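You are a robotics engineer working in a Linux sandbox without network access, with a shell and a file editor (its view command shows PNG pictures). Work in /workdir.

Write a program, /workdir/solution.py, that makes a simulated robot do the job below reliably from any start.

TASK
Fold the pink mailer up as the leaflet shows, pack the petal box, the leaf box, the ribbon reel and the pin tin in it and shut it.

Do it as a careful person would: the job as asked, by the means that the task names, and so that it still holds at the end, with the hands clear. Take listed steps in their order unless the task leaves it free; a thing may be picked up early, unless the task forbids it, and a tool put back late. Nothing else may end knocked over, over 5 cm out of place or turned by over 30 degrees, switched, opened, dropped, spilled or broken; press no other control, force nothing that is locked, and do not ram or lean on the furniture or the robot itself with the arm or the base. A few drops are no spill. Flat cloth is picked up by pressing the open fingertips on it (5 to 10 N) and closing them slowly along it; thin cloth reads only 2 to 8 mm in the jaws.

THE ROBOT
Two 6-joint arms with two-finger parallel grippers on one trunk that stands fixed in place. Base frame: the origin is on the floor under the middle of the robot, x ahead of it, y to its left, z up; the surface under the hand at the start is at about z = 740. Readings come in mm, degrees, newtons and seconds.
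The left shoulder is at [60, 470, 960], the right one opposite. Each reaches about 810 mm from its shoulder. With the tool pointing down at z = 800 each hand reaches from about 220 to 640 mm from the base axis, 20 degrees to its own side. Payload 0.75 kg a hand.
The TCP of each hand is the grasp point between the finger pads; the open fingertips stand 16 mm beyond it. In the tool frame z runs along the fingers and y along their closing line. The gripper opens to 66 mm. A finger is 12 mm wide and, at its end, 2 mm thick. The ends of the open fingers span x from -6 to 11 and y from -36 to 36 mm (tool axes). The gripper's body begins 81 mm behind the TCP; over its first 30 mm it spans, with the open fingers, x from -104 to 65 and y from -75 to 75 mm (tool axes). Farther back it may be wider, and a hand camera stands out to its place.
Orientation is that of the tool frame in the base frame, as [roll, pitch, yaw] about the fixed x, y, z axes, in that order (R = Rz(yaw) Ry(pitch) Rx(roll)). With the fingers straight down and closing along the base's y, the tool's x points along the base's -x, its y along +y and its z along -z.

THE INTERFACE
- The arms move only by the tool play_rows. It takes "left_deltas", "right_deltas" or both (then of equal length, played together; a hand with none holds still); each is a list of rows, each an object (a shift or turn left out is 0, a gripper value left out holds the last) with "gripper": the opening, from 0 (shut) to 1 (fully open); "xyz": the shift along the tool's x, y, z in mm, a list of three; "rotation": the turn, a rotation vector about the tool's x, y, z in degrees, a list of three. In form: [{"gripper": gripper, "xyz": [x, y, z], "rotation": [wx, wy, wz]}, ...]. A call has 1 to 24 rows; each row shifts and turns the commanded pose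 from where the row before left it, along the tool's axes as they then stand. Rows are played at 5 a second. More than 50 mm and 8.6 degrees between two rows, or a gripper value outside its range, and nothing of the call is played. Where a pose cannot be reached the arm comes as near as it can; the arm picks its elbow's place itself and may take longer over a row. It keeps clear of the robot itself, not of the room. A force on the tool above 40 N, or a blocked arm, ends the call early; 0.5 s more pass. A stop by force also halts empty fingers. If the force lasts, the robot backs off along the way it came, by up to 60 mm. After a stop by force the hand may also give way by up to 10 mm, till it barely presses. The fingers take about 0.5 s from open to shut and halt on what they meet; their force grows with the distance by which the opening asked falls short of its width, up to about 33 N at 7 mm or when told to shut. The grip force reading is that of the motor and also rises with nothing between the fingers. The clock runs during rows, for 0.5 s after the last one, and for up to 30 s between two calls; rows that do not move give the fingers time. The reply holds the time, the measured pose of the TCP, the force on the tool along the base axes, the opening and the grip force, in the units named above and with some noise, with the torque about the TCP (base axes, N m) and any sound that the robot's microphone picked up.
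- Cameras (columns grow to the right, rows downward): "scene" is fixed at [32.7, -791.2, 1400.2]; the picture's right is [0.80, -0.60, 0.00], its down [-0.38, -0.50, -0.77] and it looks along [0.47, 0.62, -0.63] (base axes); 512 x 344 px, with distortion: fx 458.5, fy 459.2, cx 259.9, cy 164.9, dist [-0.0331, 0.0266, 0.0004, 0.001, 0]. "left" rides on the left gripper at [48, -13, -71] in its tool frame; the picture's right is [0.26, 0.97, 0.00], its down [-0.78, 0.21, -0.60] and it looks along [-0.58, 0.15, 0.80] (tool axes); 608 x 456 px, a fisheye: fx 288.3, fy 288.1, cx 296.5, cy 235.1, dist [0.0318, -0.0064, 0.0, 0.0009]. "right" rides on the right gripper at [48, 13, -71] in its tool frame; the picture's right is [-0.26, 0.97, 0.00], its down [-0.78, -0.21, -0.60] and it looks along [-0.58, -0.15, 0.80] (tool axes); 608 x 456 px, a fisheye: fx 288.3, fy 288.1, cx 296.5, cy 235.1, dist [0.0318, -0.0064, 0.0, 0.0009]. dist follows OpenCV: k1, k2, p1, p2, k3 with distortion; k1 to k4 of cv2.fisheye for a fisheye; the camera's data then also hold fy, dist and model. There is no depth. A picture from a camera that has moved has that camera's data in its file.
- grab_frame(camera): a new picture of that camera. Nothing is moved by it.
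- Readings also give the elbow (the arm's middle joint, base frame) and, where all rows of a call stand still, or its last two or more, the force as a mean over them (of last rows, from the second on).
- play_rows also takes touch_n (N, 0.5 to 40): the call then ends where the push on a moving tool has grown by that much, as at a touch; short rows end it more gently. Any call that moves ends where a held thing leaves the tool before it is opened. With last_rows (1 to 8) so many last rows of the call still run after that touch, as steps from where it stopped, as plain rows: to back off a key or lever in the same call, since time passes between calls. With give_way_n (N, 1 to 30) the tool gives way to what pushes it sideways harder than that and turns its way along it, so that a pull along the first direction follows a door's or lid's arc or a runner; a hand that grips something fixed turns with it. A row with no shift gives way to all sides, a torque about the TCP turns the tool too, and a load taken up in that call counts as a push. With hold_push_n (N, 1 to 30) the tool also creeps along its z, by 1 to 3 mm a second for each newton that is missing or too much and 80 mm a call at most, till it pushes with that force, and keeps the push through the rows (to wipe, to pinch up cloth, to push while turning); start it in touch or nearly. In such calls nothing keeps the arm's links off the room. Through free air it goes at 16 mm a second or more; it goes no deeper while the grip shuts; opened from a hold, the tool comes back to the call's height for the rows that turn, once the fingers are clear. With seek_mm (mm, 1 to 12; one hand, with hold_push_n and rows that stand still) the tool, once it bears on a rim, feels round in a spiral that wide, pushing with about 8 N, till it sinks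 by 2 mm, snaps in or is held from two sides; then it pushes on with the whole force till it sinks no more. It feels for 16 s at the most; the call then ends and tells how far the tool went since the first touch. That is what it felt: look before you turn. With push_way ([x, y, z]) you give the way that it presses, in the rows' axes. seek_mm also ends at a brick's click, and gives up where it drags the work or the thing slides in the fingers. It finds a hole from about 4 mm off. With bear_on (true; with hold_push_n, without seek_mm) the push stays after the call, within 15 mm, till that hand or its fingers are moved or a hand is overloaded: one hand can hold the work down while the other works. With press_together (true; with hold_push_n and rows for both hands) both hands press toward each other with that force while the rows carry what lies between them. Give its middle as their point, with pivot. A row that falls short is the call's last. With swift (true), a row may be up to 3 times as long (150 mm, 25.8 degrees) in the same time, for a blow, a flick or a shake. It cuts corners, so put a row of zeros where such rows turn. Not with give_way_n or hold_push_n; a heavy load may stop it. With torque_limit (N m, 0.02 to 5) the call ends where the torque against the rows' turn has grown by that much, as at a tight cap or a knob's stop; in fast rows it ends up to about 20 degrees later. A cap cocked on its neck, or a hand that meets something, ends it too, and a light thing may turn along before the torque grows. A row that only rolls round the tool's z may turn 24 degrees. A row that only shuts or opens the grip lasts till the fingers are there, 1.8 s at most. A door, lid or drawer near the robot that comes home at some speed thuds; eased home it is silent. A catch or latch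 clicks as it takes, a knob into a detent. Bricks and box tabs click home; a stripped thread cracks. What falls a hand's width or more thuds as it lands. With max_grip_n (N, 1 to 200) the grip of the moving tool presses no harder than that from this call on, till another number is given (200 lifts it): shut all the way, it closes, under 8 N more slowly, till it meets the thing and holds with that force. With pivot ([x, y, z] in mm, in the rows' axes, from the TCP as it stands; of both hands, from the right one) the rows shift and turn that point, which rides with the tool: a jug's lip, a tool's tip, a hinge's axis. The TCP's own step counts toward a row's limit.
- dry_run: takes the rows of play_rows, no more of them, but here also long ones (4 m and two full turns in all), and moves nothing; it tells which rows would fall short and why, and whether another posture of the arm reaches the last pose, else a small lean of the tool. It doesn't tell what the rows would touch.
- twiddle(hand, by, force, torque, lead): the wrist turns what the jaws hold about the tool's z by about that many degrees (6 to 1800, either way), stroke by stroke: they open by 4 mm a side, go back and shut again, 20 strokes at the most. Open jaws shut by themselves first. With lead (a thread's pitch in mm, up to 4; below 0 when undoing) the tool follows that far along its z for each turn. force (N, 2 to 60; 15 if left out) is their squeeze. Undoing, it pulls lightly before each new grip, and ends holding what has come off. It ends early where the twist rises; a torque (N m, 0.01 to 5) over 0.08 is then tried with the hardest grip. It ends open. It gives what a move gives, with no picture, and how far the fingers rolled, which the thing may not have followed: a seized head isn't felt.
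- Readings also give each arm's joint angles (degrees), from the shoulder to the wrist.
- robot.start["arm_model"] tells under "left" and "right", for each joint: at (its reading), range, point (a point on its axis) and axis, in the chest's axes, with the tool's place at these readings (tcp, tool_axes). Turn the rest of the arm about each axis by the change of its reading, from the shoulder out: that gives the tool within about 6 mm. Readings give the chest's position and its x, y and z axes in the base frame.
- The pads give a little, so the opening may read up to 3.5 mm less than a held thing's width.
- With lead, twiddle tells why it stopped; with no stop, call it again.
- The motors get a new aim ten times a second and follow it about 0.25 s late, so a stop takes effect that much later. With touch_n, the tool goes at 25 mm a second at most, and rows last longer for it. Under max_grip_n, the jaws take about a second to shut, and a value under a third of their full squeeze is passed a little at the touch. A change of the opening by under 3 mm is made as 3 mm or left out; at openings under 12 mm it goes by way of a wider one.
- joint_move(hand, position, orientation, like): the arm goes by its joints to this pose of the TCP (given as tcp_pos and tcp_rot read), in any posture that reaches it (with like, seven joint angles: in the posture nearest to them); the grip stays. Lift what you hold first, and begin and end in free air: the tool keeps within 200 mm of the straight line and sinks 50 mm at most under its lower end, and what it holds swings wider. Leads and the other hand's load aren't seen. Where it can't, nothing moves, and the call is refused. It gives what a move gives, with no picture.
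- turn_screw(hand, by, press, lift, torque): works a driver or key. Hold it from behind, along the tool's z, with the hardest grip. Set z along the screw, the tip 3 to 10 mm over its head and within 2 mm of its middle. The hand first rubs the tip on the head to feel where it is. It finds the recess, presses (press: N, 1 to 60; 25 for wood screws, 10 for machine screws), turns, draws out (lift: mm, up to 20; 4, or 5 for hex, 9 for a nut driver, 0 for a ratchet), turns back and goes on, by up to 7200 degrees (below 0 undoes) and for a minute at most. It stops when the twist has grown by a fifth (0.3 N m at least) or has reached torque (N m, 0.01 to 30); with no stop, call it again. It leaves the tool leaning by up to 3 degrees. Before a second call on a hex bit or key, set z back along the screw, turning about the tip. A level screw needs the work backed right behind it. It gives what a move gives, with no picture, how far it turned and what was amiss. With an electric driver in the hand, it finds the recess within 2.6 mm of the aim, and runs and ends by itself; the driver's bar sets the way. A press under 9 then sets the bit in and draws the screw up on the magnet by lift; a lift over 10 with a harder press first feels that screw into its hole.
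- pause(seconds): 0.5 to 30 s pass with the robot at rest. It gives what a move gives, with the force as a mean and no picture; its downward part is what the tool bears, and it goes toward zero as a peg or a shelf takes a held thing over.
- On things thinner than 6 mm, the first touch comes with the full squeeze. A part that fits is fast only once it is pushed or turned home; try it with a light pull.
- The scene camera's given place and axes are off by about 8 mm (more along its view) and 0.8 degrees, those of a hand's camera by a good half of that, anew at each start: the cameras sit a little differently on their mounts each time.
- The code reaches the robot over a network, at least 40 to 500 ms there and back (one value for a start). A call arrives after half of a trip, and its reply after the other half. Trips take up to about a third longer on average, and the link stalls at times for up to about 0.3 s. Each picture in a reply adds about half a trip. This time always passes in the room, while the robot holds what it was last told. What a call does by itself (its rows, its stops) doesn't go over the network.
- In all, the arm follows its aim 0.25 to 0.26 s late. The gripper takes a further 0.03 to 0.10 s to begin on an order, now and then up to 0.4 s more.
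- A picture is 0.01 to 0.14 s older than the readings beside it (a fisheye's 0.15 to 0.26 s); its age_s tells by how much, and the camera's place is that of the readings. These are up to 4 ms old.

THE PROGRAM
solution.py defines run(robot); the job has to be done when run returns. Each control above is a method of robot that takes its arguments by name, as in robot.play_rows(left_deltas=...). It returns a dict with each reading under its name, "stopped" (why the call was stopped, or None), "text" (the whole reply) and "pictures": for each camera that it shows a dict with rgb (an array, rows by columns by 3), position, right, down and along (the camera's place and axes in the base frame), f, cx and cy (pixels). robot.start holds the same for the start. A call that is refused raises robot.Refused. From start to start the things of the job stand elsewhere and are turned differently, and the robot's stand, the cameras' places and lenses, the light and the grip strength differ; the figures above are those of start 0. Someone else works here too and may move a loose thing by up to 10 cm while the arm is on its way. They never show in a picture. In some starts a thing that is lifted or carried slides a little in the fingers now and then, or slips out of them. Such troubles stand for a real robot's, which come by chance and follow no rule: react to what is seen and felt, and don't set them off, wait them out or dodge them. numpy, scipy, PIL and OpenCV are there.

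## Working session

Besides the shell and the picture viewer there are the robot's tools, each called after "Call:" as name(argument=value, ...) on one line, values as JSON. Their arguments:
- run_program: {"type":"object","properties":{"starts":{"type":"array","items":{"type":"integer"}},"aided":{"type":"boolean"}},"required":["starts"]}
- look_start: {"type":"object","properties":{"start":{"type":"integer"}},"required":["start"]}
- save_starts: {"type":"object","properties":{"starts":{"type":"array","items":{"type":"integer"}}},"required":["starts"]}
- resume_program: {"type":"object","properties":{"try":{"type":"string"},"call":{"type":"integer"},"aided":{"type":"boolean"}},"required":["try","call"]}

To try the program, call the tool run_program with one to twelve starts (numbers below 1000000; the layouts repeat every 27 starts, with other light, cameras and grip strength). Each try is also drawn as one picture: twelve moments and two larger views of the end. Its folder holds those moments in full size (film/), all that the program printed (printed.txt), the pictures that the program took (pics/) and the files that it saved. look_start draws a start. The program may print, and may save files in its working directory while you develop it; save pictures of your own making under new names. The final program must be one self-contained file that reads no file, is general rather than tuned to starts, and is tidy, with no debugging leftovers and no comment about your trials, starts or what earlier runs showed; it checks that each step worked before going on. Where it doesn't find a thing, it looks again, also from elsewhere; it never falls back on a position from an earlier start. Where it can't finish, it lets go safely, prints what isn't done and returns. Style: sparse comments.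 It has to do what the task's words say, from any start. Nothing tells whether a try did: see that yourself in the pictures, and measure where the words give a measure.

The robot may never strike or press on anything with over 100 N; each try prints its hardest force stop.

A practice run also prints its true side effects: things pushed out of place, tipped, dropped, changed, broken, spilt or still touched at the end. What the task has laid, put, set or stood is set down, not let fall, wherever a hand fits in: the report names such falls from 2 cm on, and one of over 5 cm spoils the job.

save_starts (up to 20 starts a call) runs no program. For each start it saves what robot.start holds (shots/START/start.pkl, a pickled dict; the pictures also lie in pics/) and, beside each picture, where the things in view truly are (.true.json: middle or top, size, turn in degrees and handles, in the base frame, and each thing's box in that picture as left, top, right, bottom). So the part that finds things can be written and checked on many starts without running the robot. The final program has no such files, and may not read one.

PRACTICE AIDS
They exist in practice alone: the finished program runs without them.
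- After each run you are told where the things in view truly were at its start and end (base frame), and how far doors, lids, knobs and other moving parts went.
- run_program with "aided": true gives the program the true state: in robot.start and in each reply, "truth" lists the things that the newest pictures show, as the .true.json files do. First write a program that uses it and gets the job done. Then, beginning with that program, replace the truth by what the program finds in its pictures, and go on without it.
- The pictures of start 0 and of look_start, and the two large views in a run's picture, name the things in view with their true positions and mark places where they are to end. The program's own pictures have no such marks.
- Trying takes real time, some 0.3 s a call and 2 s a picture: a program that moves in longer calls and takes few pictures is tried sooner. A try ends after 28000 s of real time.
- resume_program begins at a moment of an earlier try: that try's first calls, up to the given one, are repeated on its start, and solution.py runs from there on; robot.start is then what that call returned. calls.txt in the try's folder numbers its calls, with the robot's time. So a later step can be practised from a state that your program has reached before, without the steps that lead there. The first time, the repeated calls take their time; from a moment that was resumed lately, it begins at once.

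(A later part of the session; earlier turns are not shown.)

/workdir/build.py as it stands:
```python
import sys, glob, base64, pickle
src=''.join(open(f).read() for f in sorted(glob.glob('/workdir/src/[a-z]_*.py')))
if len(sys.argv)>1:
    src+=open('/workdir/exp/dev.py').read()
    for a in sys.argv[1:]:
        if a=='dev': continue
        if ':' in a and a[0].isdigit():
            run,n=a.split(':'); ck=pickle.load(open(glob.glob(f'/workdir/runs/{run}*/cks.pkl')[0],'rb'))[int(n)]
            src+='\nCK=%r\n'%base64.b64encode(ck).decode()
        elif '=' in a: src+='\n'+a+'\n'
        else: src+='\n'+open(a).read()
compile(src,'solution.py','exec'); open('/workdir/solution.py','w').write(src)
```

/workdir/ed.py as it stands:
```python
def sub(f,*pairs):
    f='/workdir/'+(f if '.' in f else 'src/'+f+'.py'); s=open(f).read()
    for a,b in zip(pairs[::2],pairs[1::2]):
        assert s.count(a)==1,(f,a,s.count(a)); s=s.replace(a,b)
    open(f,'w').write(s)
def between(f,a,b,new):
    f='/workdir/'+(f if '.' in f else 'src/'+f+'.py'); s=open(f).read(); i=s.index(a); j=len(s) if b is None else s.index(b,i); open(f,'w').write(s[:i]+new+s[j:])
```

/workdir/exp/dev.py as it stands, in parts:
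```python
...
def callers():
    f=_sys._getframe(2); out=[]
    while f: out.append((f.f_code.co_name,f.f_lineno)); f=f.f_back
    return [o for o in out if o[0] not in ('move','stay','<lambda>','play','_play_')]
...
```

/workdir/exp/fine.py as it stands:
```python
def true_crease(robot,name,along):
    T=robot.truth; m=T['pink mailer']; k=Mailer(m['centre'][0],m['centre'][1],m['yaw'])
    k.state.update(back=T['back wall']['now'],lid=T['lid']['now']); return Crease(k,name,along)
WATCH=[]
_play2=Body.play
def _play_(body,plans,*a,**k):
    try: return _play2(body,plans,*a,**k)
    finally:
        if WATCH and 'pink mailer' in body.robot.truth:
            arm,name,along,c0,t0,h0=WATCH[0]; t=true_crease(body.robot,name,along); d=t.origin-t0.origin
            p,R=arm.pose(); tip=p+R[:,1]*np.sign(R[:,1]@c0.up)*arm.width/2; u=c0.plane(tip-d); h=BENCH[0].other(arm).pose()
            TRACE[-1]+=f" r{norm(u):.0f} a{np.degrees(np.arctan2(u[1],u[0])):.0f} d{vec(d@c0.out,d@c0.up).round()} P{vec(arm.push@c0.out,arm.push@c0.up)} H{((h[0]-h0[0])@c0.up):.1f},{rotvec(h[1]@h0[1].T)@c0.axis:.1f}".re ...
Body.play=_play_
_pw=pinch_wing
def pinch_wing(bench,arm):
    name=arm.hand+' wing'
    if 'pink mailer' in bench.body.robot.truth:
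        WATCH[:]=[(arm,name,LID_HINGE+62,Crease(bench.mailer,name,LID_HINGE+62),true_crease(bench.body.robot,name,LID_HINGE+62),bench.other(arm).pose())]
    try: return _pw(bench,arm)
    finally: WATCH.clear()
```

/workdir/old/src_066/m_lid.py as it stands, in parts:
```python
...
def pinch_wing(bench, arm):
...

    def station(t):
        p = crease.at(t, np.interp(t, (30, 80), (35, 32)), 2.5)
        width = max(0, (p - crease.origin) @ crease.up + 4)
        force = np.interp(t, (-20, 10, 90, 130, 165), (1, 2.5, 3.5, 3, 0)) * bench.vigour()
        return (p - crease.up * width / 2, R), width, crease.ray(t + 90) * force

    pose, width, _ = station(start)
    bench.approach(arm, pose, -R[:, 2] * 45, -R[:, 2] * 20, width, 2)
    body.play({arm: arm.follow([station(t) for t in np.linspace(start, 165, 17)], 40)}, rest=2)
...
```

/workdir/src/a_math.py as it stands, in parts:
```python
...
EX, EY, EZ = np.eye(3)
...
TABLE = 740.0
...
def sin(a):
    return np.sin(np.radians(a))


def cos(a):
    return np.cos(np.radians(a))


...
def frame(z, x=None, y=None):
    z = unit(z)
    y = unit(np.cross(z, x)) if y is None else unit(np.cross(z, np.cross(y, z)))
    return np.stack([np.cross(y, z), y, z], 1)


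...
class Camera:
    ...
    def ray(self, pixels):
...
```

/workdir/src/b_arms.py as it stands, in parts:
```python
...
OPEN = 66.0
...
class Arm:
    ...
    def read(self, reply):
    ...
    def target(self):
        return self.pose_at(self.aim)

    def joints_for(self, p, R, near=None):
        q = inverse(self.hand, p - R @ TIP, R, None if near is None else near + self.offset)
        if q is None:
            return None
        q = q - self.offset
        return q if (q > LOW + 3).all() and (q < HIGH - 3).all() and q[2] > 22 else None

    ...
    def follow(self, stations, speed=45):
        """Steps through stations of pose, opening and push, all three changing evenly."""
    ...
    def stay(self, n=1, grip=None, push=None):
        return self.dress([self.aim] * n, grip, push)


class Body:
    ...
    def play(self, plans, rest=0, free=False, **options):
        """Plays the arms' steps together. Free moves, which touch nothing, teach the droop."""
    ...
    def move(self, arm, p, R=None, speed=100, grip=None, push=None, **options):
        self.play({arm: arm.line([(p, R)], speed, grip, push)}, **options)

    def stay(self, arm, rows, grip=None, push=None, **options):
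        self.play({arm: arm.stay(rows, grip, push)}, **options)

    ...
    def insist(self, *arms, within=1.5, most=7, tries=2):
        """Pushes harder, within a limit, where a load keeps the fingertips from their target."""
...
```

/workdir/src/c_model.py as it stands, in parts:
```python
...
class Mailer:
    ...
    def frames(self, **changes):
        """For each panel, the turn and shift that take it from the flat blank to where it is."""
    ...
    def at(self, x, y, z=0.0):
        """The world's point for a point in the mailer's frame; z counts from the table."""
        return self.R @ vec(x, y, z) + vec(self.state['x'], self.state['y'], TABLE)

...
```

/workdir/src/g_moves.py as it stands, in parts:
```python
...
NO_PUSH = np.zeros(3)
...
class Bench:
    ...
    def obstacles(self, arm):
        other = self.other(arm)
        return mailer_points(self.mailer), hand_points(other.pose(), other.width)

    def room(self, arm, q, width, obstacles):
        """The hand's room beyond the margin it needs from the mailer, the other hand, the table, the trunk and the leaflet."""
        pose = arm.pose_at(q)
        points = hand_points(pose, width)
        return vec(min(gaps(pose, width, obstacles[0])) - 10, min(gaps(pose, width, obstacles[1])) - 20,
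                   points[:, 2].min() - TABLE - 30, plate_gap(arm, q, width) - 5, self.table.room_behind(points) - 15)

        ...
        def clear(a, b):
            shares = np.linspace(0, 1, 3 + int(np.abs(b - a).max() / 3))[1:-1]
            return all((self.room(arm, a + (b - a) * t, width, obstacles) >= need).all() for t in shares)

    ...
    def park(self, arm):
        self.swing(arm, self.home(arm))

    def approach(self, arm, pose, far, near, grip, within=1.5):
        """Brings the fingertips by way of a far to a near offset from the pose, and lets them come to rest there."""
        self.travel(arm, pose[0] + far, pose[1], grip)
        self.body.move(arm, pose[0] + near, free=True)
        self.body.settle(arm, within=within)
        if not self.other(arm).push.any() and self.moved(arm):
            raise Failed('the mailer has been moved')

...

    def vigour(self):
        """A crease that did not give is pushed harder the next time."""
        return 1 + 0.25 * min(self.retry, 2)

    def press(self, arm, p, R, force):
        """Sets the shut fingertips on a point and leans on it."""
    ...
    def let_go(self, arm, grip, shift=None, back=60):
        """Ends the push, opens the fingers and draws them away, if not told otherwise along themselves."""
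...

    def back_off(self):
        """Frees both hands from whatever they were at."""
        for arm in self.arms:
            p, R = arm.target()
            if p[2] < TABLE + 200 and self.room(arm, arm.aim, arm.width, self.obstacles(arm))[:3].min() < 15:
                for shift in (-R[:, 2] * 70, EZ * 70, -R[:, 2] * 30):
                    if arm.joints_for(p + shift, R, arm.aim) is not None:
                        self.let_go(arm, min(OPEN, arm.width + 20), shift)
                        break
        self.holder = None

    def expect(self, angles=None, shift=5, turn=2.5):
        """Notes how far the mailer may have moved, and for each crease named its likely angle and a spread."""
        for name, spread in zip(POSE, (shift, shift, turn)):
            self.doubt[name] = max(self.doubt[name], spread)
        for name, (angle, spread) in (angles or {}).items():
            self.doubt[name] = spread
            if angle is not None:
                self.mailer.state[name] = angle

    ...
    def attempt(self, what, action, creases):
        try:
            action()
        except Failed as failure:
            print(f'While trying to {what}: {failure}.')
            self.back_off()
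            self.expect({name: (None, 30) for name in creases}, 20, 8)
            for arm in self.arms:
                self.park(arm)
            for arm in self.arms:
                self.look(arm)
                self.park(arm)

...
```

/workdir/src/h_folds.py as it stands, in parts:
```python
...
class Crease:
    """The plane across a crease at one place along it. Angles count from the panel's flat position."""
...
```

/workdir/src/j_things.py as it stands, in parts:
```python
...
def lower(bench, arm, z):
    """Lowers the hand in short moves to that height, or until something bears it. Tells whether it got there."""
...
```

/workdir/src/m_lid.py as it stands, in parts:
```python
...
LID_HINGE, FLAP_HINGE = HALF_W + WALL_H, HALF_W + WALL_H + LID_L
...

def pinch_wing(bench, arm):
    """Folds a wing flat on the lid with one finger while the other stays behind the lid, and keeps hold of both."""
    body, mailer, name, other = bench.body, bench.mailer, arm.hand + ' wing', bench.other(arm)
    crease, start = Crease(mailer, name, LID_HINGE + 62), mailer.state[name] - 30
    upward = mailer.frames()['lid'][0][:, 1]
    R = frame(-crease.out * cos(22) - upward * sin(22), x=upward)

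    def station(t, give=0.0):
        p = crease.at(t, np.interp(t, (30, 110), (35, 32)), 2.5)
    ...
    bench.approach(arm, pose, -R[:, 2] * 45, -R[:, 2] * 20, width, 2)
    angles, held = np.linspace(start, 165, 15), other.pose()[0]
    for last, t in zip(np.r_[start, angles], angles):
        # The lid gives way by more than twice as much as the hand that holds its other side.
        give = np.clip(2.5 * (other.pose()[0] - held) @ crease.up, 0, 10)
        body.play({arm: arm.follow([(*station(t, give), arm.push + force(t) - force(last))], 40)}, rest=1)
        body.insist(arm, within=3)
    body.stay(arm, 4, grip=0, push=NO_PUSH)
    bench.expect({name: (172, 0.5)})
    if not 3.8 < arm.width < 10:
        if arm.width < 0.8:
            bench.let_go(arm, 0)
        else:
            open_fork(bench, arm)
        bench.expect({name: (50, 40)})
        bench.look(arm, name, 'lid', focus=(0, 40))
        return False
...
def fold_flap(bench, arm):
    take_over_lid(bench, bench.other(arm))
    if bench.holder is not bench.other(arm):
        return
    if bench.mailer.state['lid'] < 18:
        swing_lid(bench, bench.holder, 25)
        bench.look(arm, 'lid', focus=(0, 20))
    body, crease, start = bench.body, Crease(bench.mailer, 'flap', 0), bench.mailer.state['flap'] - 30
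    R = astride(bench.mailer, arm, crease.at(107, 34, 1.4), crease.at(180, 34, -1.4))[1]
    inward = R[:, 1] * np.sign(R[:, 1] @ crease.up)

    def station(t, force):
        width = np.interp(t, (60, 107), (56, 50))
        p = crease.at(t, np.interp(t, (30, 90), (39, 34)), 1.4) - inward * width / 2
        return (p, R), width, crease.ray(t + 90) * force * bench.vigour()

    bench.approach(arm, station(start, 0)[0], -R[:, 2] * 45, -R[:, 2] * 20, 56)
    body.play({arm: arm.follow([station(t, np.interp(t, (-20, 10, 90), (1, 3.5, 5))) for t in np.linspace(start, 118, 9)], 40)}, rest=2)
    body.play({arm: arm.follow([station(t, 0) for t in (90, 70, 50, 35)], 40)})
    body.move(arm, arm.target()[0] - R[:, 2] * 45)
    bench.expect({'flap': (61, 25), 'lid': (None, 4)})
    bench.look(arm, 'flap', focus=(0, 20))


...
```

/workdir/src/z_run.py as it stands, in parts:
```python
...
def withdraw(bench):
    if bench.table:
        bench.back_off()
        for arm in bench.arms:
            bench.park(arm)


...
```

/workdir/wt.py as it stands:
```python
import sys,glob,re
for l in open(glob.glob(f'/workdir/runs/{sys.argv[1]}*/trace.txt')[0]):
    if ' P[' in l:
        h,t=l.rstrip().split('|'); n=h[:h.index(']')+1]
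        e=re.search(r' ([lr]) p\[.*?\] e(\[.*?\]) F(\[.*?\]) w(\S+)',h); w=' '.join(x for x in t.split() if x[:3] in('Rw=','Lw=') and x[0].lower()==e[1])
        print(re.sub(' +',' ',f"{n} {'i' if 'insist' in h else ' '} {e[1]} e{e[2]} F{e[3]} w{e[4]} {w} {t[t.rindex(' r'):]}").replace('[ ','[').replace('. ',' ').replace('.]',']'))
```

```bash
cd /workdir; for d in runs/062_* runs/066_*; do echo "$(basename $d): $(grep -h -E 'repeats|While|FAIL' $d/printed.txt | cut -c1-170 | tr '\n' ' ')"; done; grep -n -A22 "fold the right wing" runs/062_start53/log.txt | cut -c1-120 | sed 's/Lfe.*Ri=[0-9]*//' | tail -26
```

```text
062_start27: repeats {} clicks 4 
062_start29: repeats {'turn the blank': 2} clicks 4 
062_start31: repeats {} clicks 4 
062_start32: repeats {'raise the front wall': 3} clicks 4 
062_start34: FAIL Failed('the flat mailer was not found') run:2477 survey:1465 calibrate:1431 repeats {} clicks 0 
062_start35: repeats {} clicks 4 
062_start36: repeats {'raise the back wall': 3} clicks 4 
062_start37: repeats {'turn the blank': 2} clicks 4 
062_start38: repeats {'turn the blank': 2, 'raise the front wall': 3} clicks 4 
062_start39: repeats {'turn the blank': 2, 'raise the front wall': 3} clicks 4 
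062_start46: repeats {'turn the blank': 2} clicks 4 
062_start53: repeats {'turn the blank': 2, 'raise the front wall': 3, 'fold the right wing': 2, 'fold the left wing': 2, 'fold the flap': 2} clicks 4 
066_start225: repeats {'raise the front wall': 3} clicks 4 
066_start250: repeats {'turn the blank': 2} clicks 4 
066_start28: repeats {'turn the blank': 2} clicks 4 
066_start30: repeats {'turn the blank': 2, 'lift the flap': 2, 'raise the front wall': 3} clicks 4 
066_start33: repeats {'raise the back wall': 3} clicks 4 
066_start34: repeats {'turn the blank': 2} clicks 4 
066_start40: FAIL Failed('could not fold the right wing') run:2488 shut_lid:2347 work_through:1347 repeats {'fold the right wing': 5} clicks 4 
066_start41: repeats {} clicks 4 
066_start43: repeats {} clicks 4 
066_start45: repeats {} clicks 4 
066_start48: repeats {'turn the blank': 2, 'raise the back wall': 3} clicks 4 
066_start49: repeats {'turn the blank': 2} clicks 4 
70:[509] 1041s fold the right wing
71-   [520] 1068s take_over_lid r [0.64] M 363,6 -91 F=90 B=90 L=8 T=5 Lfe=90 Lbe=90 Lo=90 Lt=81 Li=98 Rfe=90 Rbe=90 Ro=
72-   [530] 1093s pinch_wing r [0.72] M 358,12 -94 F=90 B=90 L=8 T=5 Lfe=90 Lbe=90 Lo=90 Lt=81 Li=98 Rfe=90 Rbe=90 Ro=90
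73:[530] 1093s fold the right wing
74-   [544] 1128s take_over_lid l [0.65] M 358,9 -95 F=90 B=91 L=10 T=5 Lfe=90 Lbe=90 Lo=90 Lt=81 Li=98 Rfe=90 Rbe=90 Ro
75-[544] 1128s fold the left wing
76-   [555] 1151s pinch_wing l [0.62] M 344,15 -91 F=90 B=90 L=9 T=6 Lfe=90 Lbe=90 Lo=90 Lt=81 Li=98 Lw=5 Rfe=90 Rbe=90 
77-[555] 1151s fold the left wing
78-   [571] 1186s fold_far_wing l [0.65] M 346,9 -95 F=90 B=91 L=23 T=6 Lfe=90 Lbe=90 Lo=90 Lt=81 Li=98 Lw=102 Rfe=90 Rb
79-[571] 1186s fold the flap
80-   [582] 1210s fold_flap l [0.62] M 337,13 -91 F=90 B=91 L=23 T=24 Lfe=90 Lbe=90 Lo=90 Lt=81 Li=98 Lw=101 Rfe=90 Rbe=
81-[582] 1210s fold the flap
82-   [592] 1232s fold_flap l [0.78] M 347,13 -98 F=90 B=91 L=24 T=58 Lfe=90 Lbe=90 Lo=90 Lt=81 Li=98 Lw=101 Rfe=90 Rbe=
83-[592] 1232s tuck in the flap
84-   [601] 1248s tuck r [0.66] M 346,18 -100 F=90 B=91 L=6 T=58 Lfe=90 Lbe=90 Lo=90 Lt=81 Li=98 Lw=101 Rfe=90 Rbe=90 Ro
85-   [609] 1263s tuck l [0.7] M 346,16 -100 F=90 B=91 L=6 T=59 Lfe=90 Lbe=90 Lo=90 Lt=81 Li=98 Lw=101 Rfe=90 Rbe=90 Ro=
86-   [657] 1340s check_lid l [0.73] M 334,18 -105 F=90 B=91 L=86 T=85 Lfe=90 Lbe=90 Lo=90 Lt=81 Li=98 Lw=101 Rfe=90 Rbe
87-DONE
88-[661] 1348s real 1754s cpu 17 
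```

```bash
cd /workdir; python3 - <<'E'
from ed import *
between('m_lid','''def pinch_wing(bench, arm):''','''    bench.expect({name: (172, 0.5)})''','''def bend(bench, arm, crease, station, angles, forces):
    """Pushes a panel of the held lid round its crease, and follows the lid, which gives way more than the hand that holds it."""
    body, other = bench.body, bench.other(arm)
    held, last = other.pose()[0], NO_PUSH
    for t, force in zip(angles, forces):
        (p, R), width = station(t)
        give = np.interp((other.pose()[0] - held) @ crease.up, (0, 3, 12), (0, 8, 22))
        push = crease.ray(t + 90) * force
        body.play({arm: arm.follow([((p + crease.up * give, R), width, arm.push + push - last)], 40)}, rest=1)
        body.insist(arm, within=3)
        last = push


def pinch_wing(bench, arm):
    """Folds a wing flat on the lid with one finger while the other stays behind the lid, and keeps hold of both."""
    body, mailer, name = bench.body, bench.mailer, arm.hand + ' wing'
    crease, start = Crease(mailer, name, LID_HINGE + 62), mailer.state[name] - 30
    upward = mailer.frames()['lid'][0][:, 1]
    R = frame(-crease.out * cos(22) - upward * sin(22), x=upward)

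    def station(t):
        p = crease.at(t, np.interp(t, (90, 140), (35, 32)), 2.5)
        width = max(0, (p - crease.origin) @ crease.up + 4)
        return (p - crease.up * width / 2, R), width

    pose, width = station(start)
    bench.approach(arm, pose, -R[:, 2] * 45, -R[:, 2] * 20, width, 2)
    bend(bench, arm, crease, station, np.linspace(start, 165, 15), np.interp(range(15), (1, 4, 11, 14), (0, 2.5, 2.5, 0)))
    body.stay(arm, 4, grip=0, push=NO_PUSH)
''')
between('m_lid','''    def station(t, force):
        width = np.interp(t, (60, 107)''','''    body.move(arm, arm.target()[0] - R[:, 2] * 45)
    bench.expect({'flap': (61''','''    def station(t):
        width = np.interp(t, (60, 107), (56, 50))
        return (crease.at(t, np.interp(t, (30, 90), (39, 34)), 1.4) - inward * width / 2, R), width

    bench.approach(arm, station(start)[0], -R[:, 2] * 45, -R[:, 2] * 20, 56)
    bend(bench, arm, crease, station, np.linspace(start, 118, 11), np.interp(range(11), (1, 4), (0, 3.5)))
    body.play({arm: arm.follow([(*station(t), NO_PUSH) for t in (90, 70, 50, 35)], 40)})
''')
sub('g_moves','''    def vigour(self):
        """A crease that did not give is pushed harder the next time."""
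        return 1 + 0.25 * min(self.retry, 2)

''','')
s=open('exp/fine.py').read()
s=s[:s.index('_pw=pinch_wing')]+'''_bend=bend
def bend(bench,arm,crease,*a):
    name,along=('flap',0) if callers()[0][0]=='fold_flap' else (arm.hand+' wing',LID_HINGE+62)
    if 'pink mailer' in bench.body.robot.truth:
        WATCH[:]=[(arm,name,along,crease,true_crease(bench.body.robot,name,along),bench.other(arm).pose())]
    try: return _bend(bench,arm,crease,*a)
    finally: WATCH.clear()
'''
s=s.replace('TRACE[-1]+=f" r{','TRACE[-1]+=f" <{name[0]}> r{')
open('exp/fine.py','w').write(s)
s=open('wt.py').read().replace("x[:3] in('Rw=','Lw=') and x[0].lower()==e[1]","x.split('=')[0]=={'r':'Rw','l':'Lw','f':'T'}[t[t.index('<')+1]]").replace("if ' P[' in l:","if ' P[' in l and (len(sys.argv)<3 or l[l.index('<')+1] in sys.argv[2]):")
open('wt.py','w').write(s)
E
grep -n vigour src/*.py; python3 build.py dev exp/fine.py "STOP=('tuck in the flap',)" 066_start40:482
```

```text
(no output)
```

Call:
resume_program(try="066_start40", call=482, aided=true)

```text
start 40: the program ran to its end; ended at 1354 s after 114 calls; force stops 0; side effects: kit box lid is still touched; kit box right dust is still touched; picture: runs/070_start40/film.png
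truly, at the start (base frame, mm): pink mailer middle [370.0, 78.0, 741.0], turned -111.0 degrees; petal box middle [589.0, 371.0, 749.0], turned 176.0 degrees; pink mailer inside top [374.0, 77.0, 743.0], turned -111.0 degrees; leaf box middle [332.0, -266.0, 748.0], turned -24.0 degrees; ribbon reel middle [586.0, 291.0, 749.0], turned -143.0 degrees; pin tin middle [564.0, -151.0, 748.0], turned -133.0 degrees; pink mailer left inner wall middle [433.0, 241.0, 741.0], turned to 0.0 degrees (shut 90.0, open 0.0); pink mailer left wall top middle [422.0, 213.0, 741.0], turned to 0.0 degrees (shut 90.0, open 0.0); pink mailer left outer wall middle [411.0, 185.0, 741.0], turned to -0.0 degrees (shut 90.0, open 0.0); pink mailer left front ear middle [335.0, 208.0, 741.0], turned to -0.0 degrees (shut 90.0, open 0.0); pink mailer left back ear middle [484.0, 151.0, 741.0], turned to 0.0 degrees (shut 90.0, open 0.0); pink mailer right inner wall middle [308.0, -85.0, 741.0], turned to 0.0 degrees (shut 90.0, open 0.0); pink mailer right wall top middle [318.0, -57.0, 741.0], turned to 0.0 degrees (shut 90.0, open 0.0); pink mailer right outer wall middle [329.0, -29.0, 741.0], turned to -0.0 degrees (shut 90.0, open 0.0); pink mailer right back ear middle [406.0, -52.0, 741.0], turned to 0.0 degrees (shut 90.0, open 0.0); pink mailer right front ear middle [257.0, 5.0, 741.0], turned to -0.0 degrees (shut 90.0, open 0.0)
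truly, at the end (base frame, mm): pink mailer middle [356.0, 3.0, 741.0], turned -93.0 degrees; petal box middle [358.0, 33.0, 752.0], turned -2.0 degrees; pink mailer inside top [360.0, 3.0, 743.0], turned -93.0 degrees; leaf box middle [356.0, -32.0, 751.0], turned -3.0 degrees; ribbon reel middle [360.0, 36.0, 770.0], turned 153.0 degrees; pin tin middle [357.0, -32.0, 768.0], turned -77.0 degrees; pink mailer right lid wing middle [379.0, -56.0, 841.0], turned to 172.0 degrees (shut 90.0, open 0.0); pink mailer right wall top middle [352.0, -82.0, 795.0], turned to 81.4 degrees (shut 90.0, open 0.0); pink mailer lid middle [385.0, 2.0, 841.0], turned to 26.7 degrees (shut 90.0, open 0.0); pink mailer right inner wall middle [352.0, -78.0, 770.0], turned to 97.7 degrees (shut 90.0, open 0.0); pink mailer tuck flap middle [338.0, 4.0, 887.0], turned to 64.7 degrees (shut 90.0, open 0.0); pink mailer left lid wing middle [372.0, 75.0, 834.0], turned to 103.0 degrees (shut 90.0, open 0.0); pink mailer right outer wall middle [351.0, -85.0, 768.0], turned to 89.5 degrees (shut 90.0, open 0.0); pink mailer right front ear middle [321.0, -80.0, 767.0], turned to 89.7 degrees (shut 90.0, open 0.0); pink mailer back wall middle [410.0, 0.0, 768.0], turned to 91.0 degrees (shut 90.0, open 0.0); pink mailer left wall top middle [361.0, 88.0, 795.0], turned to 83.7 degrees (shut 90.0, open 0.0)
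truly, parts that move: pink mailer left inner wall turns from 90 (shut) to 0 (open) degrees: 0 at the start, 0 to 95.5 on the way, 95.5 at the end; pink mailer left wall top turns from 90 (shut) to 0 (open) degrees: 0 at the start, 0 to 83.7 on the way, 83.7 at the end; pink mailer left outer wall turns from 90 (shut) to 0 (open) degrees: -0 at the start, -0 to 89.5 on the way, 89.5 at the end; pink mailer left front ear turns from 90 (shut) to 0 (open) degrees: -0 at the start, -0 to 90 on the way, 90 at the end; pink mailer left back ear turns from 90 (shut) to 0 (open) degrees: 0 at the start, 0 to 90 on the way, 89.9 at the end; pink mailer right inner wall turns from 90 (shut) to 0 (open) degrees: 0 at the start, 0 to 97.7 on the way, 97.7 at the end; pink mailer right wall top turns from 90 (shut) to 0 (open) degrees: 0 at the start, 0 to 81.4 on the way, 81.4 at the end; pink mailer right outer wall turns from 90 (shut) to 0 (open) degrees: -0 at the start, -0 to 89.5 on the way, 89.5 at the end
FAIL SystemError('stopped before tuck in the flap') run:2495 shut_lid:2354 work_through:1345 _attempt_:2471
repeats {} clicks 4
```

```bash
cd /workdir; python3 wt.py 070_start40 f; python3 wt.py 070_start40 rl | grep -o " r[0-9]* a-\?[0-9]*" | tr -d '\n'; tail -5 runs/070_start40/log.txt | cut -c1-200
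```

```text
[570] l e[-0.7 -0.5 -0.4] F[-1 -0 2] w56.0 T=6 r39 a-26 d[0 0] P[0 0] H0.1,0.0
[571] l e[-0.5 -0.1 -3.2] F[8 8 -0] w56.0 T=6 r36 a-11 d[-0 0] P[0 0] H0.0,0.0
[572] i l e[-0.6 -1.6 -2.6] F[3 3 -2] w56.0 T=6 r37 a-9 d[-0 0] P[0.9 -0.4] H0.1,0.0
[573] i l e[0.5 -1 -1 ] F[3 4 -2] w56.0 T=6 r38 a-11 d[-0 0] P[1.4 -0.9] H0.1,0.0
[574] l e[1.9 -2.9 -0.3] F[6 6 -1] w55.8 T=9 r40 a5 d[-0 0] P[1.3 0.3] H0.2,0.0
[575] i l e[1.9 -4.1 0.4] F[2 2 -1] w55.8 T=9 r42 a6 d[-0 1] P[1.4 -0.1] H0.3,0.0
[576] i l e[1.8 -3.4 0.1] F[7 6 -0] w56.0 T=9 r41 a5 d[-0 1] P[1.1 -0.5] H0.4,0.0
[577] l e[-1.8 1.7 1.4] F[7 9 1] w55.8 T=14 r39 a11 d[-0 2] P[0.5 0.5] H1.4,0.2
[578] l e[-1.9 2.7 4.2] F[2 4 0] w55.7 T=21 r38 a20 d[-0 6] P[-0.6 1.3] H3.5,0.6
[579] i l e[-1.9 1.3 3.1] F[4 8 4] w55.8 T=22 r38 a21 d[-0 7] P[-2.2 1.9] H4.0,0.7
[580] i l e[-1.8 1.2 3 ] F[2 5 4] w55.8 T=22 r38 a21 d[-0 7] P[-3.5 2.3] H4.0,0.7
[581] l e[-1.5 1.9 1.3] F[4 6 5] w56.2 T=42 r37 a42 d[-1 9] P[-4.2 1.8] H5.2,0.7
[582] l e[-1.4 2.2 -1.7] F[0 0 7] w56.3 T=64 r37 a63 d[-1 9] P[-4.7 1.1] H5.3,0.7
[583] i l e[-1.6 2 -2.3] F[-1 -1 5] w55.8 T=64 r36 a64 d[-1 9] P[-4.1 1.1] H5.4,0.6
[584] i l e[-1.6 1.8 -2.5] F[-3 -2 5] w55.8 T=64 r36 a64 d[-1 10] P[-3.3 1.1] H5.6,0.6
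[585] l e[-1.1 2.1 -0.7] F[-1 1 7] w53.1 T=77 r35 a76 d[-1 10] P[-3.7 0.3] H5.4,0.6
[586] l e[-1.2 2.6 1 ] F[-1 -3 6] w53.4 T=89 r35 a87 d[-1 9] P[-3.8 -0.6] H5.0,0.5
[587] i l e[-1.6 3.3 0.4] F[0 -2 6] w53.4 T=90 r35 a88 d[-1 9] P[-4.1 -0.2] H4.8,0.5
[588] i l e[-1.4 4.1 -1.1] F[-4 -5 4] w53.0 T=93 r35 a91 d[-1 9] P[-4.1 0.2] H4.8,0.5
[589] l e[-1.6 5.2 -0.4] F[-4 -6 5] w50.6 T=108 r33 a106 d[-1 8] P[-4 -0.7] H4.2,0.4
[590] i l e[-1.6 4.7 -0.3] F[-4 -5 4] w50.2 T=108 r33 a105 d[-1 8] P[-3.4 -0.1] H4.1,0.5
[591] i l e[-1.8 4.7 -0.4] F[-1 -2 4] w50.4 T=107 r34 a105 d[-1 8] P[-3 0.5] H4.1,0.5
[592] l e[-1 1.9 0.1] F[-5 -9 5] w50.6 T=117 r35 a116 d[-1 8] P[-2.7 -0.3] H4.1,0.5
 r35 a-35 r35 a-19 r35 a-2 r35 a-4 r35 a6 r35 a18 r35 a29 r33 a47 r32 a47 r28 a58 r28 a60 r29 a61 r32 a77 r32 a92 r31 a110 r32 a108 r35 a107 r31 a123 r30 a133 r31 a147 r32 a153 r33 a155 r34 a-35 r33 a-21 r35 a-3 r35 a9 r35 a8 r34 a4 r35 a19 r34 a34 r34 a51 r35 a68 r34 a82 r33 a98 r34 a98 r31 a109 r32 a110 r34 a109 r32 a121 r30 a137 r31 a135 r31 a135 r32 a145 r31 a156 r36 a156 r36 a156[565] 1299s fold the flap
   [596] 1353s fold_flap l [0.73] M 359,-2 -93 (+3.1 -5.2 -0.2 z0 t0) F=90 B=91 L=26 T=64 Lfe=90 Lbe=90 Lo=90 Lt=81(84) Li=98(96?) Lw=103 Rfe=90 Rbe=90 Ro=90 Rt=81 Ri=98 Rw=171
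[596] 1353s tuck in the flap
FAIL SystemError('stopped before tuck in the flap') run:2495 shut_lid:2354 work_through:1345 _attempt_:2471
[596] 1353s real 361s cpu 2 M356,3,741 -93 t0 B=91 L=27 T=65 Lt=84 Lw=103 Rfe=90 Ro=90 Rt=81 Ri=98 Rw=172
```

```bash
cd /workdir; python3 - <<'E'
from ed import *
between('g_moves','''    def back_off(self):''','''    def expect(self''','''    def back_off(self):
        """Frees both hands from whatever they were at, and parks them."""
        for arm in self.arms:
            for margin in (15, 0):
                p, R = arm.target()
                shifts = [s for s in (-R[:, 2] * 70, EZ * 70, -R[:, 2] * 30) if arm.joints_for(p + s, R, arm.aim) is not None]
                if shifts and p[2] < TABLE + 200 and self.room(arm, arm.aim, arm.width, self.obstacles(arm))[:3].min() < margin:
                    self.let_go(arm, min(OPEN, arm.width + 20), shifts[0])
        self.holder = None
        try:
            self.park(self.left)
        except Failed:
            self.park(self.right)
            self.park(self.left)
        self.park(self.right)

''')
sub('g_moves','''            self.expect({name: (None, 30) for name in creases}, 20, 8)
            for arm in self.arms:
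                self.park(arm)
''','''            self.expect({name: (None, 30) for name in creases}, 20, 8)
''')
sub('z_run','''        bench.back_off()
        for arm in bench.arms:
            bench.park(arm)
''','''        bench.back_off()
''')
E
grep -n "back_off" src/*.py; cat src/l_pack.py; cat src/z_run.py
```

```text
src/g_moves.py:114:    def back_off(self):
src/g_moves.py:176:            self.back_off()
src/z_run.py:10:        bench.back_off()


# ---------------------------------------------------------------- packing

def at_station(bench):
    return near(bench.mailer, BOX_STATION, 22, 12)


def slide_back(bench):
    """Slides the mailer by a side wall to where both arms reach into it."""
    body, mailer = bench.body, bench.mailer
    arm = max(bench.arms, key=lambda arm: ease(arm, [side_pinch(mailer, arm, 32)]))
    bench.park(bench.other(arm))
    hold_side(bench, arm, 32)
    body.stay(arm, 2, push=NO_PUSH)
    body.play({arm: arm.line([side_pinch(Mailer(*place), arm, 34) for place in slide(mailer.place, BOX_STATION, 5)], 40)})
    mailer.state.update(zip(POSE, BOX_STATION))
    body.settle(arm)
    bench.let_go(arm, 30)
    bench.expect(shift=12, turn=6)
    bench.look(arm)


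def seen_inside(bench, arm, thing):
    """Looks for the thing in the mailer, first from above its spot and then from above the middle."""
    mailer, base = bench.mailer, thing.base
    thing.place = vec(*mailer.at(*thing.spot)[:2], mailer.state['yaw'] + 90)
    for spot, bases in ((thing.spot, [base]), ((0, 0), [base, CARD, CARD + 18])):
        bench.travel(arm, *mailer.hand_pose((*spot, 120), (0, 0), (0, 1)), OPEN)
        camera = bench.body.picture(arm.hand)
        for thing.base in bases:
            if sight(bench, thing, [camera], 130):
                thing.spot = mailer.local(thing.middle())[:2]
                return True
    thing.base = base
    return False


def put_in(bench, arm, thing, below, beside):
    """Stands a box on the mailer's floor or a round thing on a box."""
    body, mailer, s, (start, turn) = bench.body, bench.mailer, -arm.side, arm.target()
    if below:
        (x, y), base = np.clip(below.spot, (-35, -8), (35, 14)), below.base + below.height
    else:
        side = -np.sign(beside.spot[0]) if beside else s
        x, y, base = side * (47 - 0.375 * thing.width), 3, CARD
    R, over = frame(-EZ, x=mailer.R[:, 1]), CARD + WALL_H + 7 + GRASP_Z
    body.play({arm: arm.line(low_way(arm, mailer.at(s * 215, y, CARRY_Z), R), 90)}, free=True)
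    if holds(arm, thing):
        body.play({arm: arm.line([(mailer.at(s * 175, y, CARRY_Z), R), (mailer.at(s * 145, y, over), R)], 70)}, free=True)
    if not holds(arm, thing):
        bench.let_go(arm, OPEN, EZ * 60)
        return search(bench, thing)
    body.move(arm, mailer.at(x, y, over), speed=70, free=True)
    body.settle(arm, within=2)
    if holds(arm, thing) and (bench.moved(arm) or not lower(bench, arm, TABLE + base + GRASP_Z + 9)):
        body.move(arm, mailer.at(x, y, over), speed=50)
        body.play({arm: arm.line(low_way(arm, vec(*start[:2], TABLE + over), turn), 90)}, free=True)
        raise Failed('the way into the mailer is not clear')
    stands = holds(arm, thing) and set_down(bench, arm, thing, TABLE + base + GRASP_Z, 7)
    thing.spot, thing.base = vec(x, y), base
    body.move(arm, mailer.at(x, y, 120), grip=OPEN, max_grip_n=200)
    bench.expect(shift=3, turn=2)
    bench.look(arm)
    if not at_station(bench):
        slide_back(bench)
        bench.park(bench.other(arm))
    if not seen_inside(bench, arm, thing) and not stands:
        thing.base = 0.0
        search(bench, thing)


def pack(bench):
    petals, leaves, reel, tin = bench.things
    bench.work_through(
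        ('slide the mailer back', partial(at_station, bench), partial(slide_back, bench)),
        *((f'pack the {thing.name}', lambda thing=thing: thing.base > 0, partial(carry, bench, put_in, thing, below, beside))
          for thing, below, beside in ((petals, None, None), (leaves, None, petals), (reel, petals, None), (tin, leaves, None))))


# ---------------------------------------------------------------- the job

STAGES = survey, clear_table, raise_walls, build_sides, pack, shut_lid


def withdraw(bench):
    if bench.table:
        bench.back_off()


def run(robot):
    bench = Bench(robot)
    for stages in (STAGES, [withdraw]):
        try:
            for stage in stages:
                stage(bench)
        except (Failed, robot.Refused) as failure:
            print(f'Not done: {failure}.')
```

```bash
cd /workdir; python3 build.py dev exp/fine.py; OMP_NUM_THREADS=1 timeout 500 python3 fake.py 0 3 2>&1 | tail -8; python3 build.py dev exp/fine.py
```

```text
0 t=1061 calls=442 pics=41 cpu=4 aside [590  69]>[410 330] [506 258]>[510 300]
     hands -1 fold_ear<attempt<work_throug
3 t=1055 calls=439 pics=41 cpu=4 aside [358 287]>[400 330] [ 467 -262]>[ 480 -300]
     hands -1 fold_ear<attempt<work_throug | leaflet 13 take_lid<take_over_lid<attem
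```

Call:
run_program(starts=[53,40,27,29,31,32,35,36,37,38,39,46], aided=true)

```text
start 53: the program ran to its end; ended at 1356 s after 707 calls; force stops 0; side effects: none; picture: runs/071_start53/film.png
truly, at the start (base frame, mm): pink mailer middle [342.0, 70.0, 741.0], turned -76.0 degrees; petal box middle [435.0, 311.0, 749.0], turned -13.0 degrees; pink mailer inside top [346.0, 71.0, 743.0], turned -76.0 degrees; leaf box middle [441.0, -219.0, 748.0], turned 53.0 degrees; ribbon reel middle [389.0, 420.0, 749.0], turned -150.0 degrees; pin tin middle [303.0, -182.0, 748.0], turned 138.0 degrees; pink mailer right outer wall middle [370.0, -42.0, 741.0], turned to -0.0 degrees (shut 90.0, open 0.0); pink mailer right wall top middle [378.0, -70.0, 741.0], turned to 0.0 degrees (shut 90.0, open 0.0); pink mailer right front ear middle [292.0, -55.0, 741.0], turned to -0.0 degrees (shut 90.0, open 0.0); pink mailer right inner wall middle [385.0, -99.0, 741.0], turned to 0.0 degrees (shut 90.0, open 0.0); pink mailer right back ear middle [446.0, -16.0, 741.0], turned to 0.0 degrees (shut 90.0, open 0.0); pink mailer left lid wing middle [475.0, 203.0, 741.0], turned to 0.0 degrees (shut 90.0, open 0.0); pink mailer front wall middle [264.0, 50.0, 741.0], turned to 0.0 degrees (shut 90.0, open 0.0); pink mailer left back ear middle [393.0, 195.0, 741.0], turned to 0.0 degrees (shut 90.0, open 0.0); pink mailer back wall middle [421.0, 90.0, 741.0], turned to -0.0 degrees (shut 90.0, open 0.0); pink mailer left inner wall middle [299.0, 239.0, 741.0], turned to 0.0 degrees (shut 90.0, open 0.0)
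truly, at the end (base frame, mm): pink mailer middle [342.0, 7.0, 741.0], turned -99.0 degrees; pink mailer inside top [346.0, 7.0, 743.0], turned -99.0 degrees; pink mailer left wall top middle [355.0, 92.0, 795.0], turned to 82.5 degrees (shut 90.0, open 0.0); pink mailer left outer wall middle [356.0, 95.0, 768.0], turned to 89.5 degrees (shut 90.0, open 0.0); pink mailer right wall top middle [329.0, -77.0, 795.0], turned to 82.1 degrees (shut 90.0, open 0.0); pink mailer left inner wall middle [355.0, 88.0, 769.0], turned to 96.7 degrees (shut 90.0, open 0.0); pink mailer right outer wall middle [329.0, -80.0, 768.0], turned to 89.5 degrees (shut 90.0, open 0.0); pink mailer right inner wall middle [330.0, -73.0, 769.0], turned to 97.0 degrees (shut 90.0, open 0.0); pink mailer right lid wing middle [332.0, -64.0, 773.0], turned to 103.2 degrees (shut 90.0, open 0.0); pink mailer lid middle [343.0, 7.0, 792.0], turned to 91.5 degrees (shut 90.0, open 0.0); pink mailer front wall middle [288.0, 16.0, 768.0], turned to 89.2 degrees (shut 90.0, open 0.0); pink mailer tuck flap middle [291.0, 15.0, 767.0], turned to 88.0 degrees (shut 90.0, open 0.0); pink mailer back wall middle [396.0, -1.0, 768.0], turned to 91.0 degrees (shut 90.0, open 0.0); leaflet middle [711.0, 216.0, 873.0], turned -78.0 degrees
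truly, parts that move: pink mailer right outer wall turns from 90 (shut) to 0 (open) degrees: -0 at the start, -0 to 90.9 on the way, 89.5 at the end; pink mailer right wall top turns from 90 (shut) to 0 (open) degrees: 0 at the start, 0 to 99 on the way, 82.1 at the end; pink mailer right front ear turns from 90 (shut) to 0 (open) degrees: -0 at the start, -49.8 to 172 on the way, 89.5 at the end; pink mailer right inner wall turns from 90 (shut) to 0 (open) degrees: 0 at the start, 0 to 110 on the way, 97 at the end; pink mailer right back ear turns from 90 (shut) to 0 (open) degrees: 0 at the start, -40.4 to 172 on the way, 89.5 at the end; pink mailer left lid wing turns from 90 (shut) to 0 (open) degrees: 0 at the start, -0.1 to 172 on the way, 102.3 at the end; pink mailer front wall turns from 90 (shut) to 0 (open) degrees: 0 at the start, -0.1 to 152.1 on the way, 89.2 at the end; pink mailer left back ear turns from 90 (shut) to 0 (open) degrees: 0 at the start, -21.1 to 171.1 on the way, 89.5 at the end
DONE
repeats {'turn the blank': 2, 'lift the flap': 3} clicks 4

start 40: the program ran to its end; ended at 1485 s after 654 calls; force stops 0; side effects: none; picture: runs/071_start40/film.png
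truly, at the start (base frame, mm): pink mailer middle [370.0, 78.0, 741.0], turned -111.0 degrees; petal box middle [589.0, 371.0, 749.0], turned 176.0 degrees; pink mailer inside top [374.0, 77.0, 743.0], turned -111.0 degrees; leaf box middle [332.0, -266.0, 748.0], turned -24.0 degrees; ribbon reel middle [586.0, 291.0, 749.0], turned -143.0 degrees; pin tin middle [564.0, -151.0, 748.0], turned -133.0 degrees; pink mailer left inner wall middle [433.0, 241.0, 741.0], turned to 0.0 degrees (shut 90.0, open 0.0); pink mailer left wall top middle [422.0, 213.0, 741.0], turned to 0.0 degrees (shut 90.0, open 0.0); pink mailer left outer wall middle [411.0, 185.0, 741.0], turned to -0.0 degrees (shut 90.0, open 0.0); pink mailer left front ear middle [335.0, 208.0, 741.0], turned to -0.0 degrees (shut 90.0, open 0.0); pink mailer left back ear middle [484.0, 151.0, 741.0], turned to 0.0 degrees (shut 90.0, open 0.0); pink mailer right inner wall middle [308.0, -85.0, 741.0], turned to 0.0 degrees (shut 90.0, open 0.0); pink mailer right wall top middle [318.0, -57.0, 741.0], turned to 0.0 degrees (shut 90.0, open 0.0); pink mailer right outer wall middle [329.0, -29.0, 741.0], turned to -0.0 degrees (shut 90.0, open 0.0); pink mailer right back ear middle [406.0, -52.0, 741.0], turned to 0.0 degrees (shut 90.0, open 0.0); pink mailer right front ear middle [257.0, 5.0, 741.0], turned to -0.0 degrees (shut 90.0, open 0.0)
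truly, at the end (base frame, mm): pink mailer inside top [349.0, 0.0, 743.0], turned -101.0 degrees; pink mailer right wall top middle [328.0, -82.0, 795.0], turned to 81.6 degrees (shut 90.0, open 0.0); pink mailer left wall top middle [361.0, 85.0, 795.0], turned to 86.7 degrees (shut 90.0, open 0.0); pink mailer right outer wall middle [328.0, -86.0, 768.0], turned to 89.5 degrees (shut 90.0, open 0.0); pink mailer right inner wall middle [329.0, -79.0, 769.0], turned to 97.5 degrees (shut 90.0, open 0.0); pink mailer left outer wall middle [362.0, 88.0, 768.0], turned to 89.5 degrees (shut 90.0, open 0.0); pink mailer right lid wing middle [331.0, -70.0, 773.0], turned to 103.2 degrees (shut 90.0, open 0.0); pink mailer left inner wall middle [360.0, 81.0, 769.0], turned to 92.5 degrees (shut 90.0, open 0.0); pink mailer left lid wing middle [359.0, 73.0, 773.0], turned to 102.8 degrees (shut 90.0, open 0.0); pink mailer lid middle [345.0, 1.0, 792.0], turned to 91.5 degrees (shut 90.0, open 0.0); pink mailer front wall middle [291.0, 12.0, 768.0], turned to 89.2 degrees (shut 90.0, open 0.0); pink mailer tuck flap middle [294.0, 11.0, 767.0], turned to 88.0 degrees (shut 90.0, open 0.0); pink mailer back wall middle [398.0, -9.0, 768.0], turned to 91.0 degrees (shut 90.0, open 0.0)
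truly, parts that move: pink mailer left inner wall turns from 90 (shut) to 0 (open) degrees: 0 at the start, 0 to 109.8 on the way, 92.5 at the end; pink mailer left wall top turns from 90 (shut) to 0 (open) degrees: 0 at the start, 0 to 98.9 on the way, 86.7 at the end; pink mailer left outer wall turns from 90 (shut) to 0 (open) degrees: -0 at the start, -0 to 90.9 on the way, 89.5 at the end; pink mailer left front ear turns from 90 (shut) to 0 (open) degrees: -0 at the start, -35.6 to 172 on the way, 89.5 at the end; pink mailer left back ear turns from 90 (shut) to 0 (open) degrees: 0 at the start, -40.4 to 172 on the way, 89.8 at the end; pink mailer right inner wall turns from 90 (shut) to 0 (open) degrees: 0 at the start, 0 to 110.5 on the way, 97.5 at the end; pink mailer right wall top turns from 90 (shut) to 0 (open) degrees: 0 at the start, 0 to 92.6 on the way, 81.6 at the end; pink mailer right outer wall turns from 90 (shut) to 0 (open) degrees: -0 at the start, -0 to 90.9 on the way, 89.5 at the end
DONE
repeats {} clicks 4

start 27: the program ran to its end; ended at 1339 s after 679 calls; force stops 0; side effects: none; picture: runs/071_start27/film.png
truly, at the start (base frame, mm): pink mailer middle [405.0, -123.0, 741.0], turned -100.0 degrees; petal box middle [590.0, 69.0, 749.0], turned 128.0 degrees; pink mailer inside top [409.0, -124.0, 743.0], turned -100.0 degrees; leaf box middle [316.0, -396.0, 748.0], turned -42.0 degrees; ribbon reel middle [506.0, 258.0, 749.0], turned 35.0 degrees; pin tin middle [455.0, -381.0, 748.0], turned -152.0 degrees; pink mailer right inner wall middle [375.0, -295.0, 741.0], turned to 0.0 degrees (shut 90.0, open 0.0); pink mailer right wall top middle [380.0, -266.0, 741.0], turned to 0.0 degrees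 (shut 90.0, open 0.0); pink mailer right outer wall middle [385.0, -236.0, 741.0], turned to -0.0 degrees (shut 90.0, open 0.0); pink mailer right front ear middle [308.0, -217.0, 741.0], turned to -0.0 degrees (shut 90.0, open 0.0); pink mailer right back ear middle [465.0, -244.0, 741.0], turned to 0.0 degrees (shut 90.0, open 0.0); pink mailer left front ear middle [345.0, -3.0, 741.0], turned to -0.0 degrees (shut 90.0, open 0.0); pink mailer left wall top middle [429.0, 20.0, 741.0], turned to 0.0 degrees (shut 90.0, open 0.0); pink mailer left outer wall middle [424.0, -10.0, 741.0], turned to -0.0 degrees (shut 90.0, open 0.0); pink mailer left inner wall middle [434.0, 49.0, 741.0], turned to 0.0 degrees (shut 90.0, open 0.0); pink mailer front wall middle [325.0, -109.0, 741.0], turned to 0.0 degrees (shut 90.0, open 0.0)
truly, at the end (base frame, mm): pink mailer inside top [350.0, -6.0, 743.0], turned -101.0 degrees; pink mailer right wall top middle [329.0, -88.0, 795.0], turned to 81.4 degrees (shut 90.0, open 0.0); pink mailer left wall top middle [363.0, 79.0, 795.0], turned to 81.4 degrees (shut 90.0, open 0.0); pink mailer right outer wall middle [329.0, -92.0, 768.0], turned to 89.5 degrees (shut 90.0, open 0.0); pink mailer right inner wall middle [330.0, -85.0, 770.0], turned to 97.7 degrees (shut 90.0, open 0.0); pink mailer left outer wall middle [364.0, 82.0, 768.0], turned to 89.5 degrees (shut 90.0, open 0.0); pink mailer right lid wing middle [332.0, -76.0, 773.0], turned to 103.3 degrees (shut 90.0, open 0.0); pink mailer left inner wall middle [362.0, 75.0, 770.0], turned to 97.7 degrees (shut 90.0, open 0.0); pink mailer lid middle [347.0, -5.0, 792.0], turned to 91.5 degrees (shut 90.0, open 0.0); pink mailer front wall middle [292.0,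 6.0, 768.0], turned to 89.2 degrees (shut 90.0, open 0.0); pink mailer tuck flap middle [295.0, 5.0, 767.0], turned to 88.0 degrees (shut 90.0, open 0.0); pink mailer back wall middle [399.0, -16.0, 768.0], turned to 91.0 degrees (shut 90.0, open 0.0)
truly, parts that move: pink mailer right inner wall turns from 90 (shut) to 0 (open) degrees: 0 at the start, 0 to 109.6 on the way, 97.7 at the end; pink mailer right wall top turns from 90 (shut) to 0 (open) degrees: 0 at the start, 0 to 95.5 on the way, 81.4 at the end; pink mailer right outer wall turns from 90 (shut) to 0 (open) degrees: -0 at the start, -0 to 90.9 on the way, 89.5 at the end; pink mailer right front ear turns from 90 (shut) to 0 (open) degrees: -0 at the start, -46.1 to 172 on the way, 89.5 at the end; pink mailer right back ear turns from 90 (shut) to 0 (open) degrees: 0 at the start, -21.1 to 171 on the way, 89.5 at the end; pink mailer left front ear turns from 90 (shut) to 0 (open) degrees: -0 at the start, -46.1 to 172 on the way, 89.5 at the end; pink mailer left wall top turns from 90 (shut) to 0 (open) degrees: 0 at the start, 0 to 98.9 on the way, 81.4 at the end; pink mailer left outer wall turns from 90 (shut) to 0 (open) degrees: -0 at the start, -0 to 90.9 on the way, 89.5 at the end
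DONE
repeats {'turn the blank': 2} clicks 4

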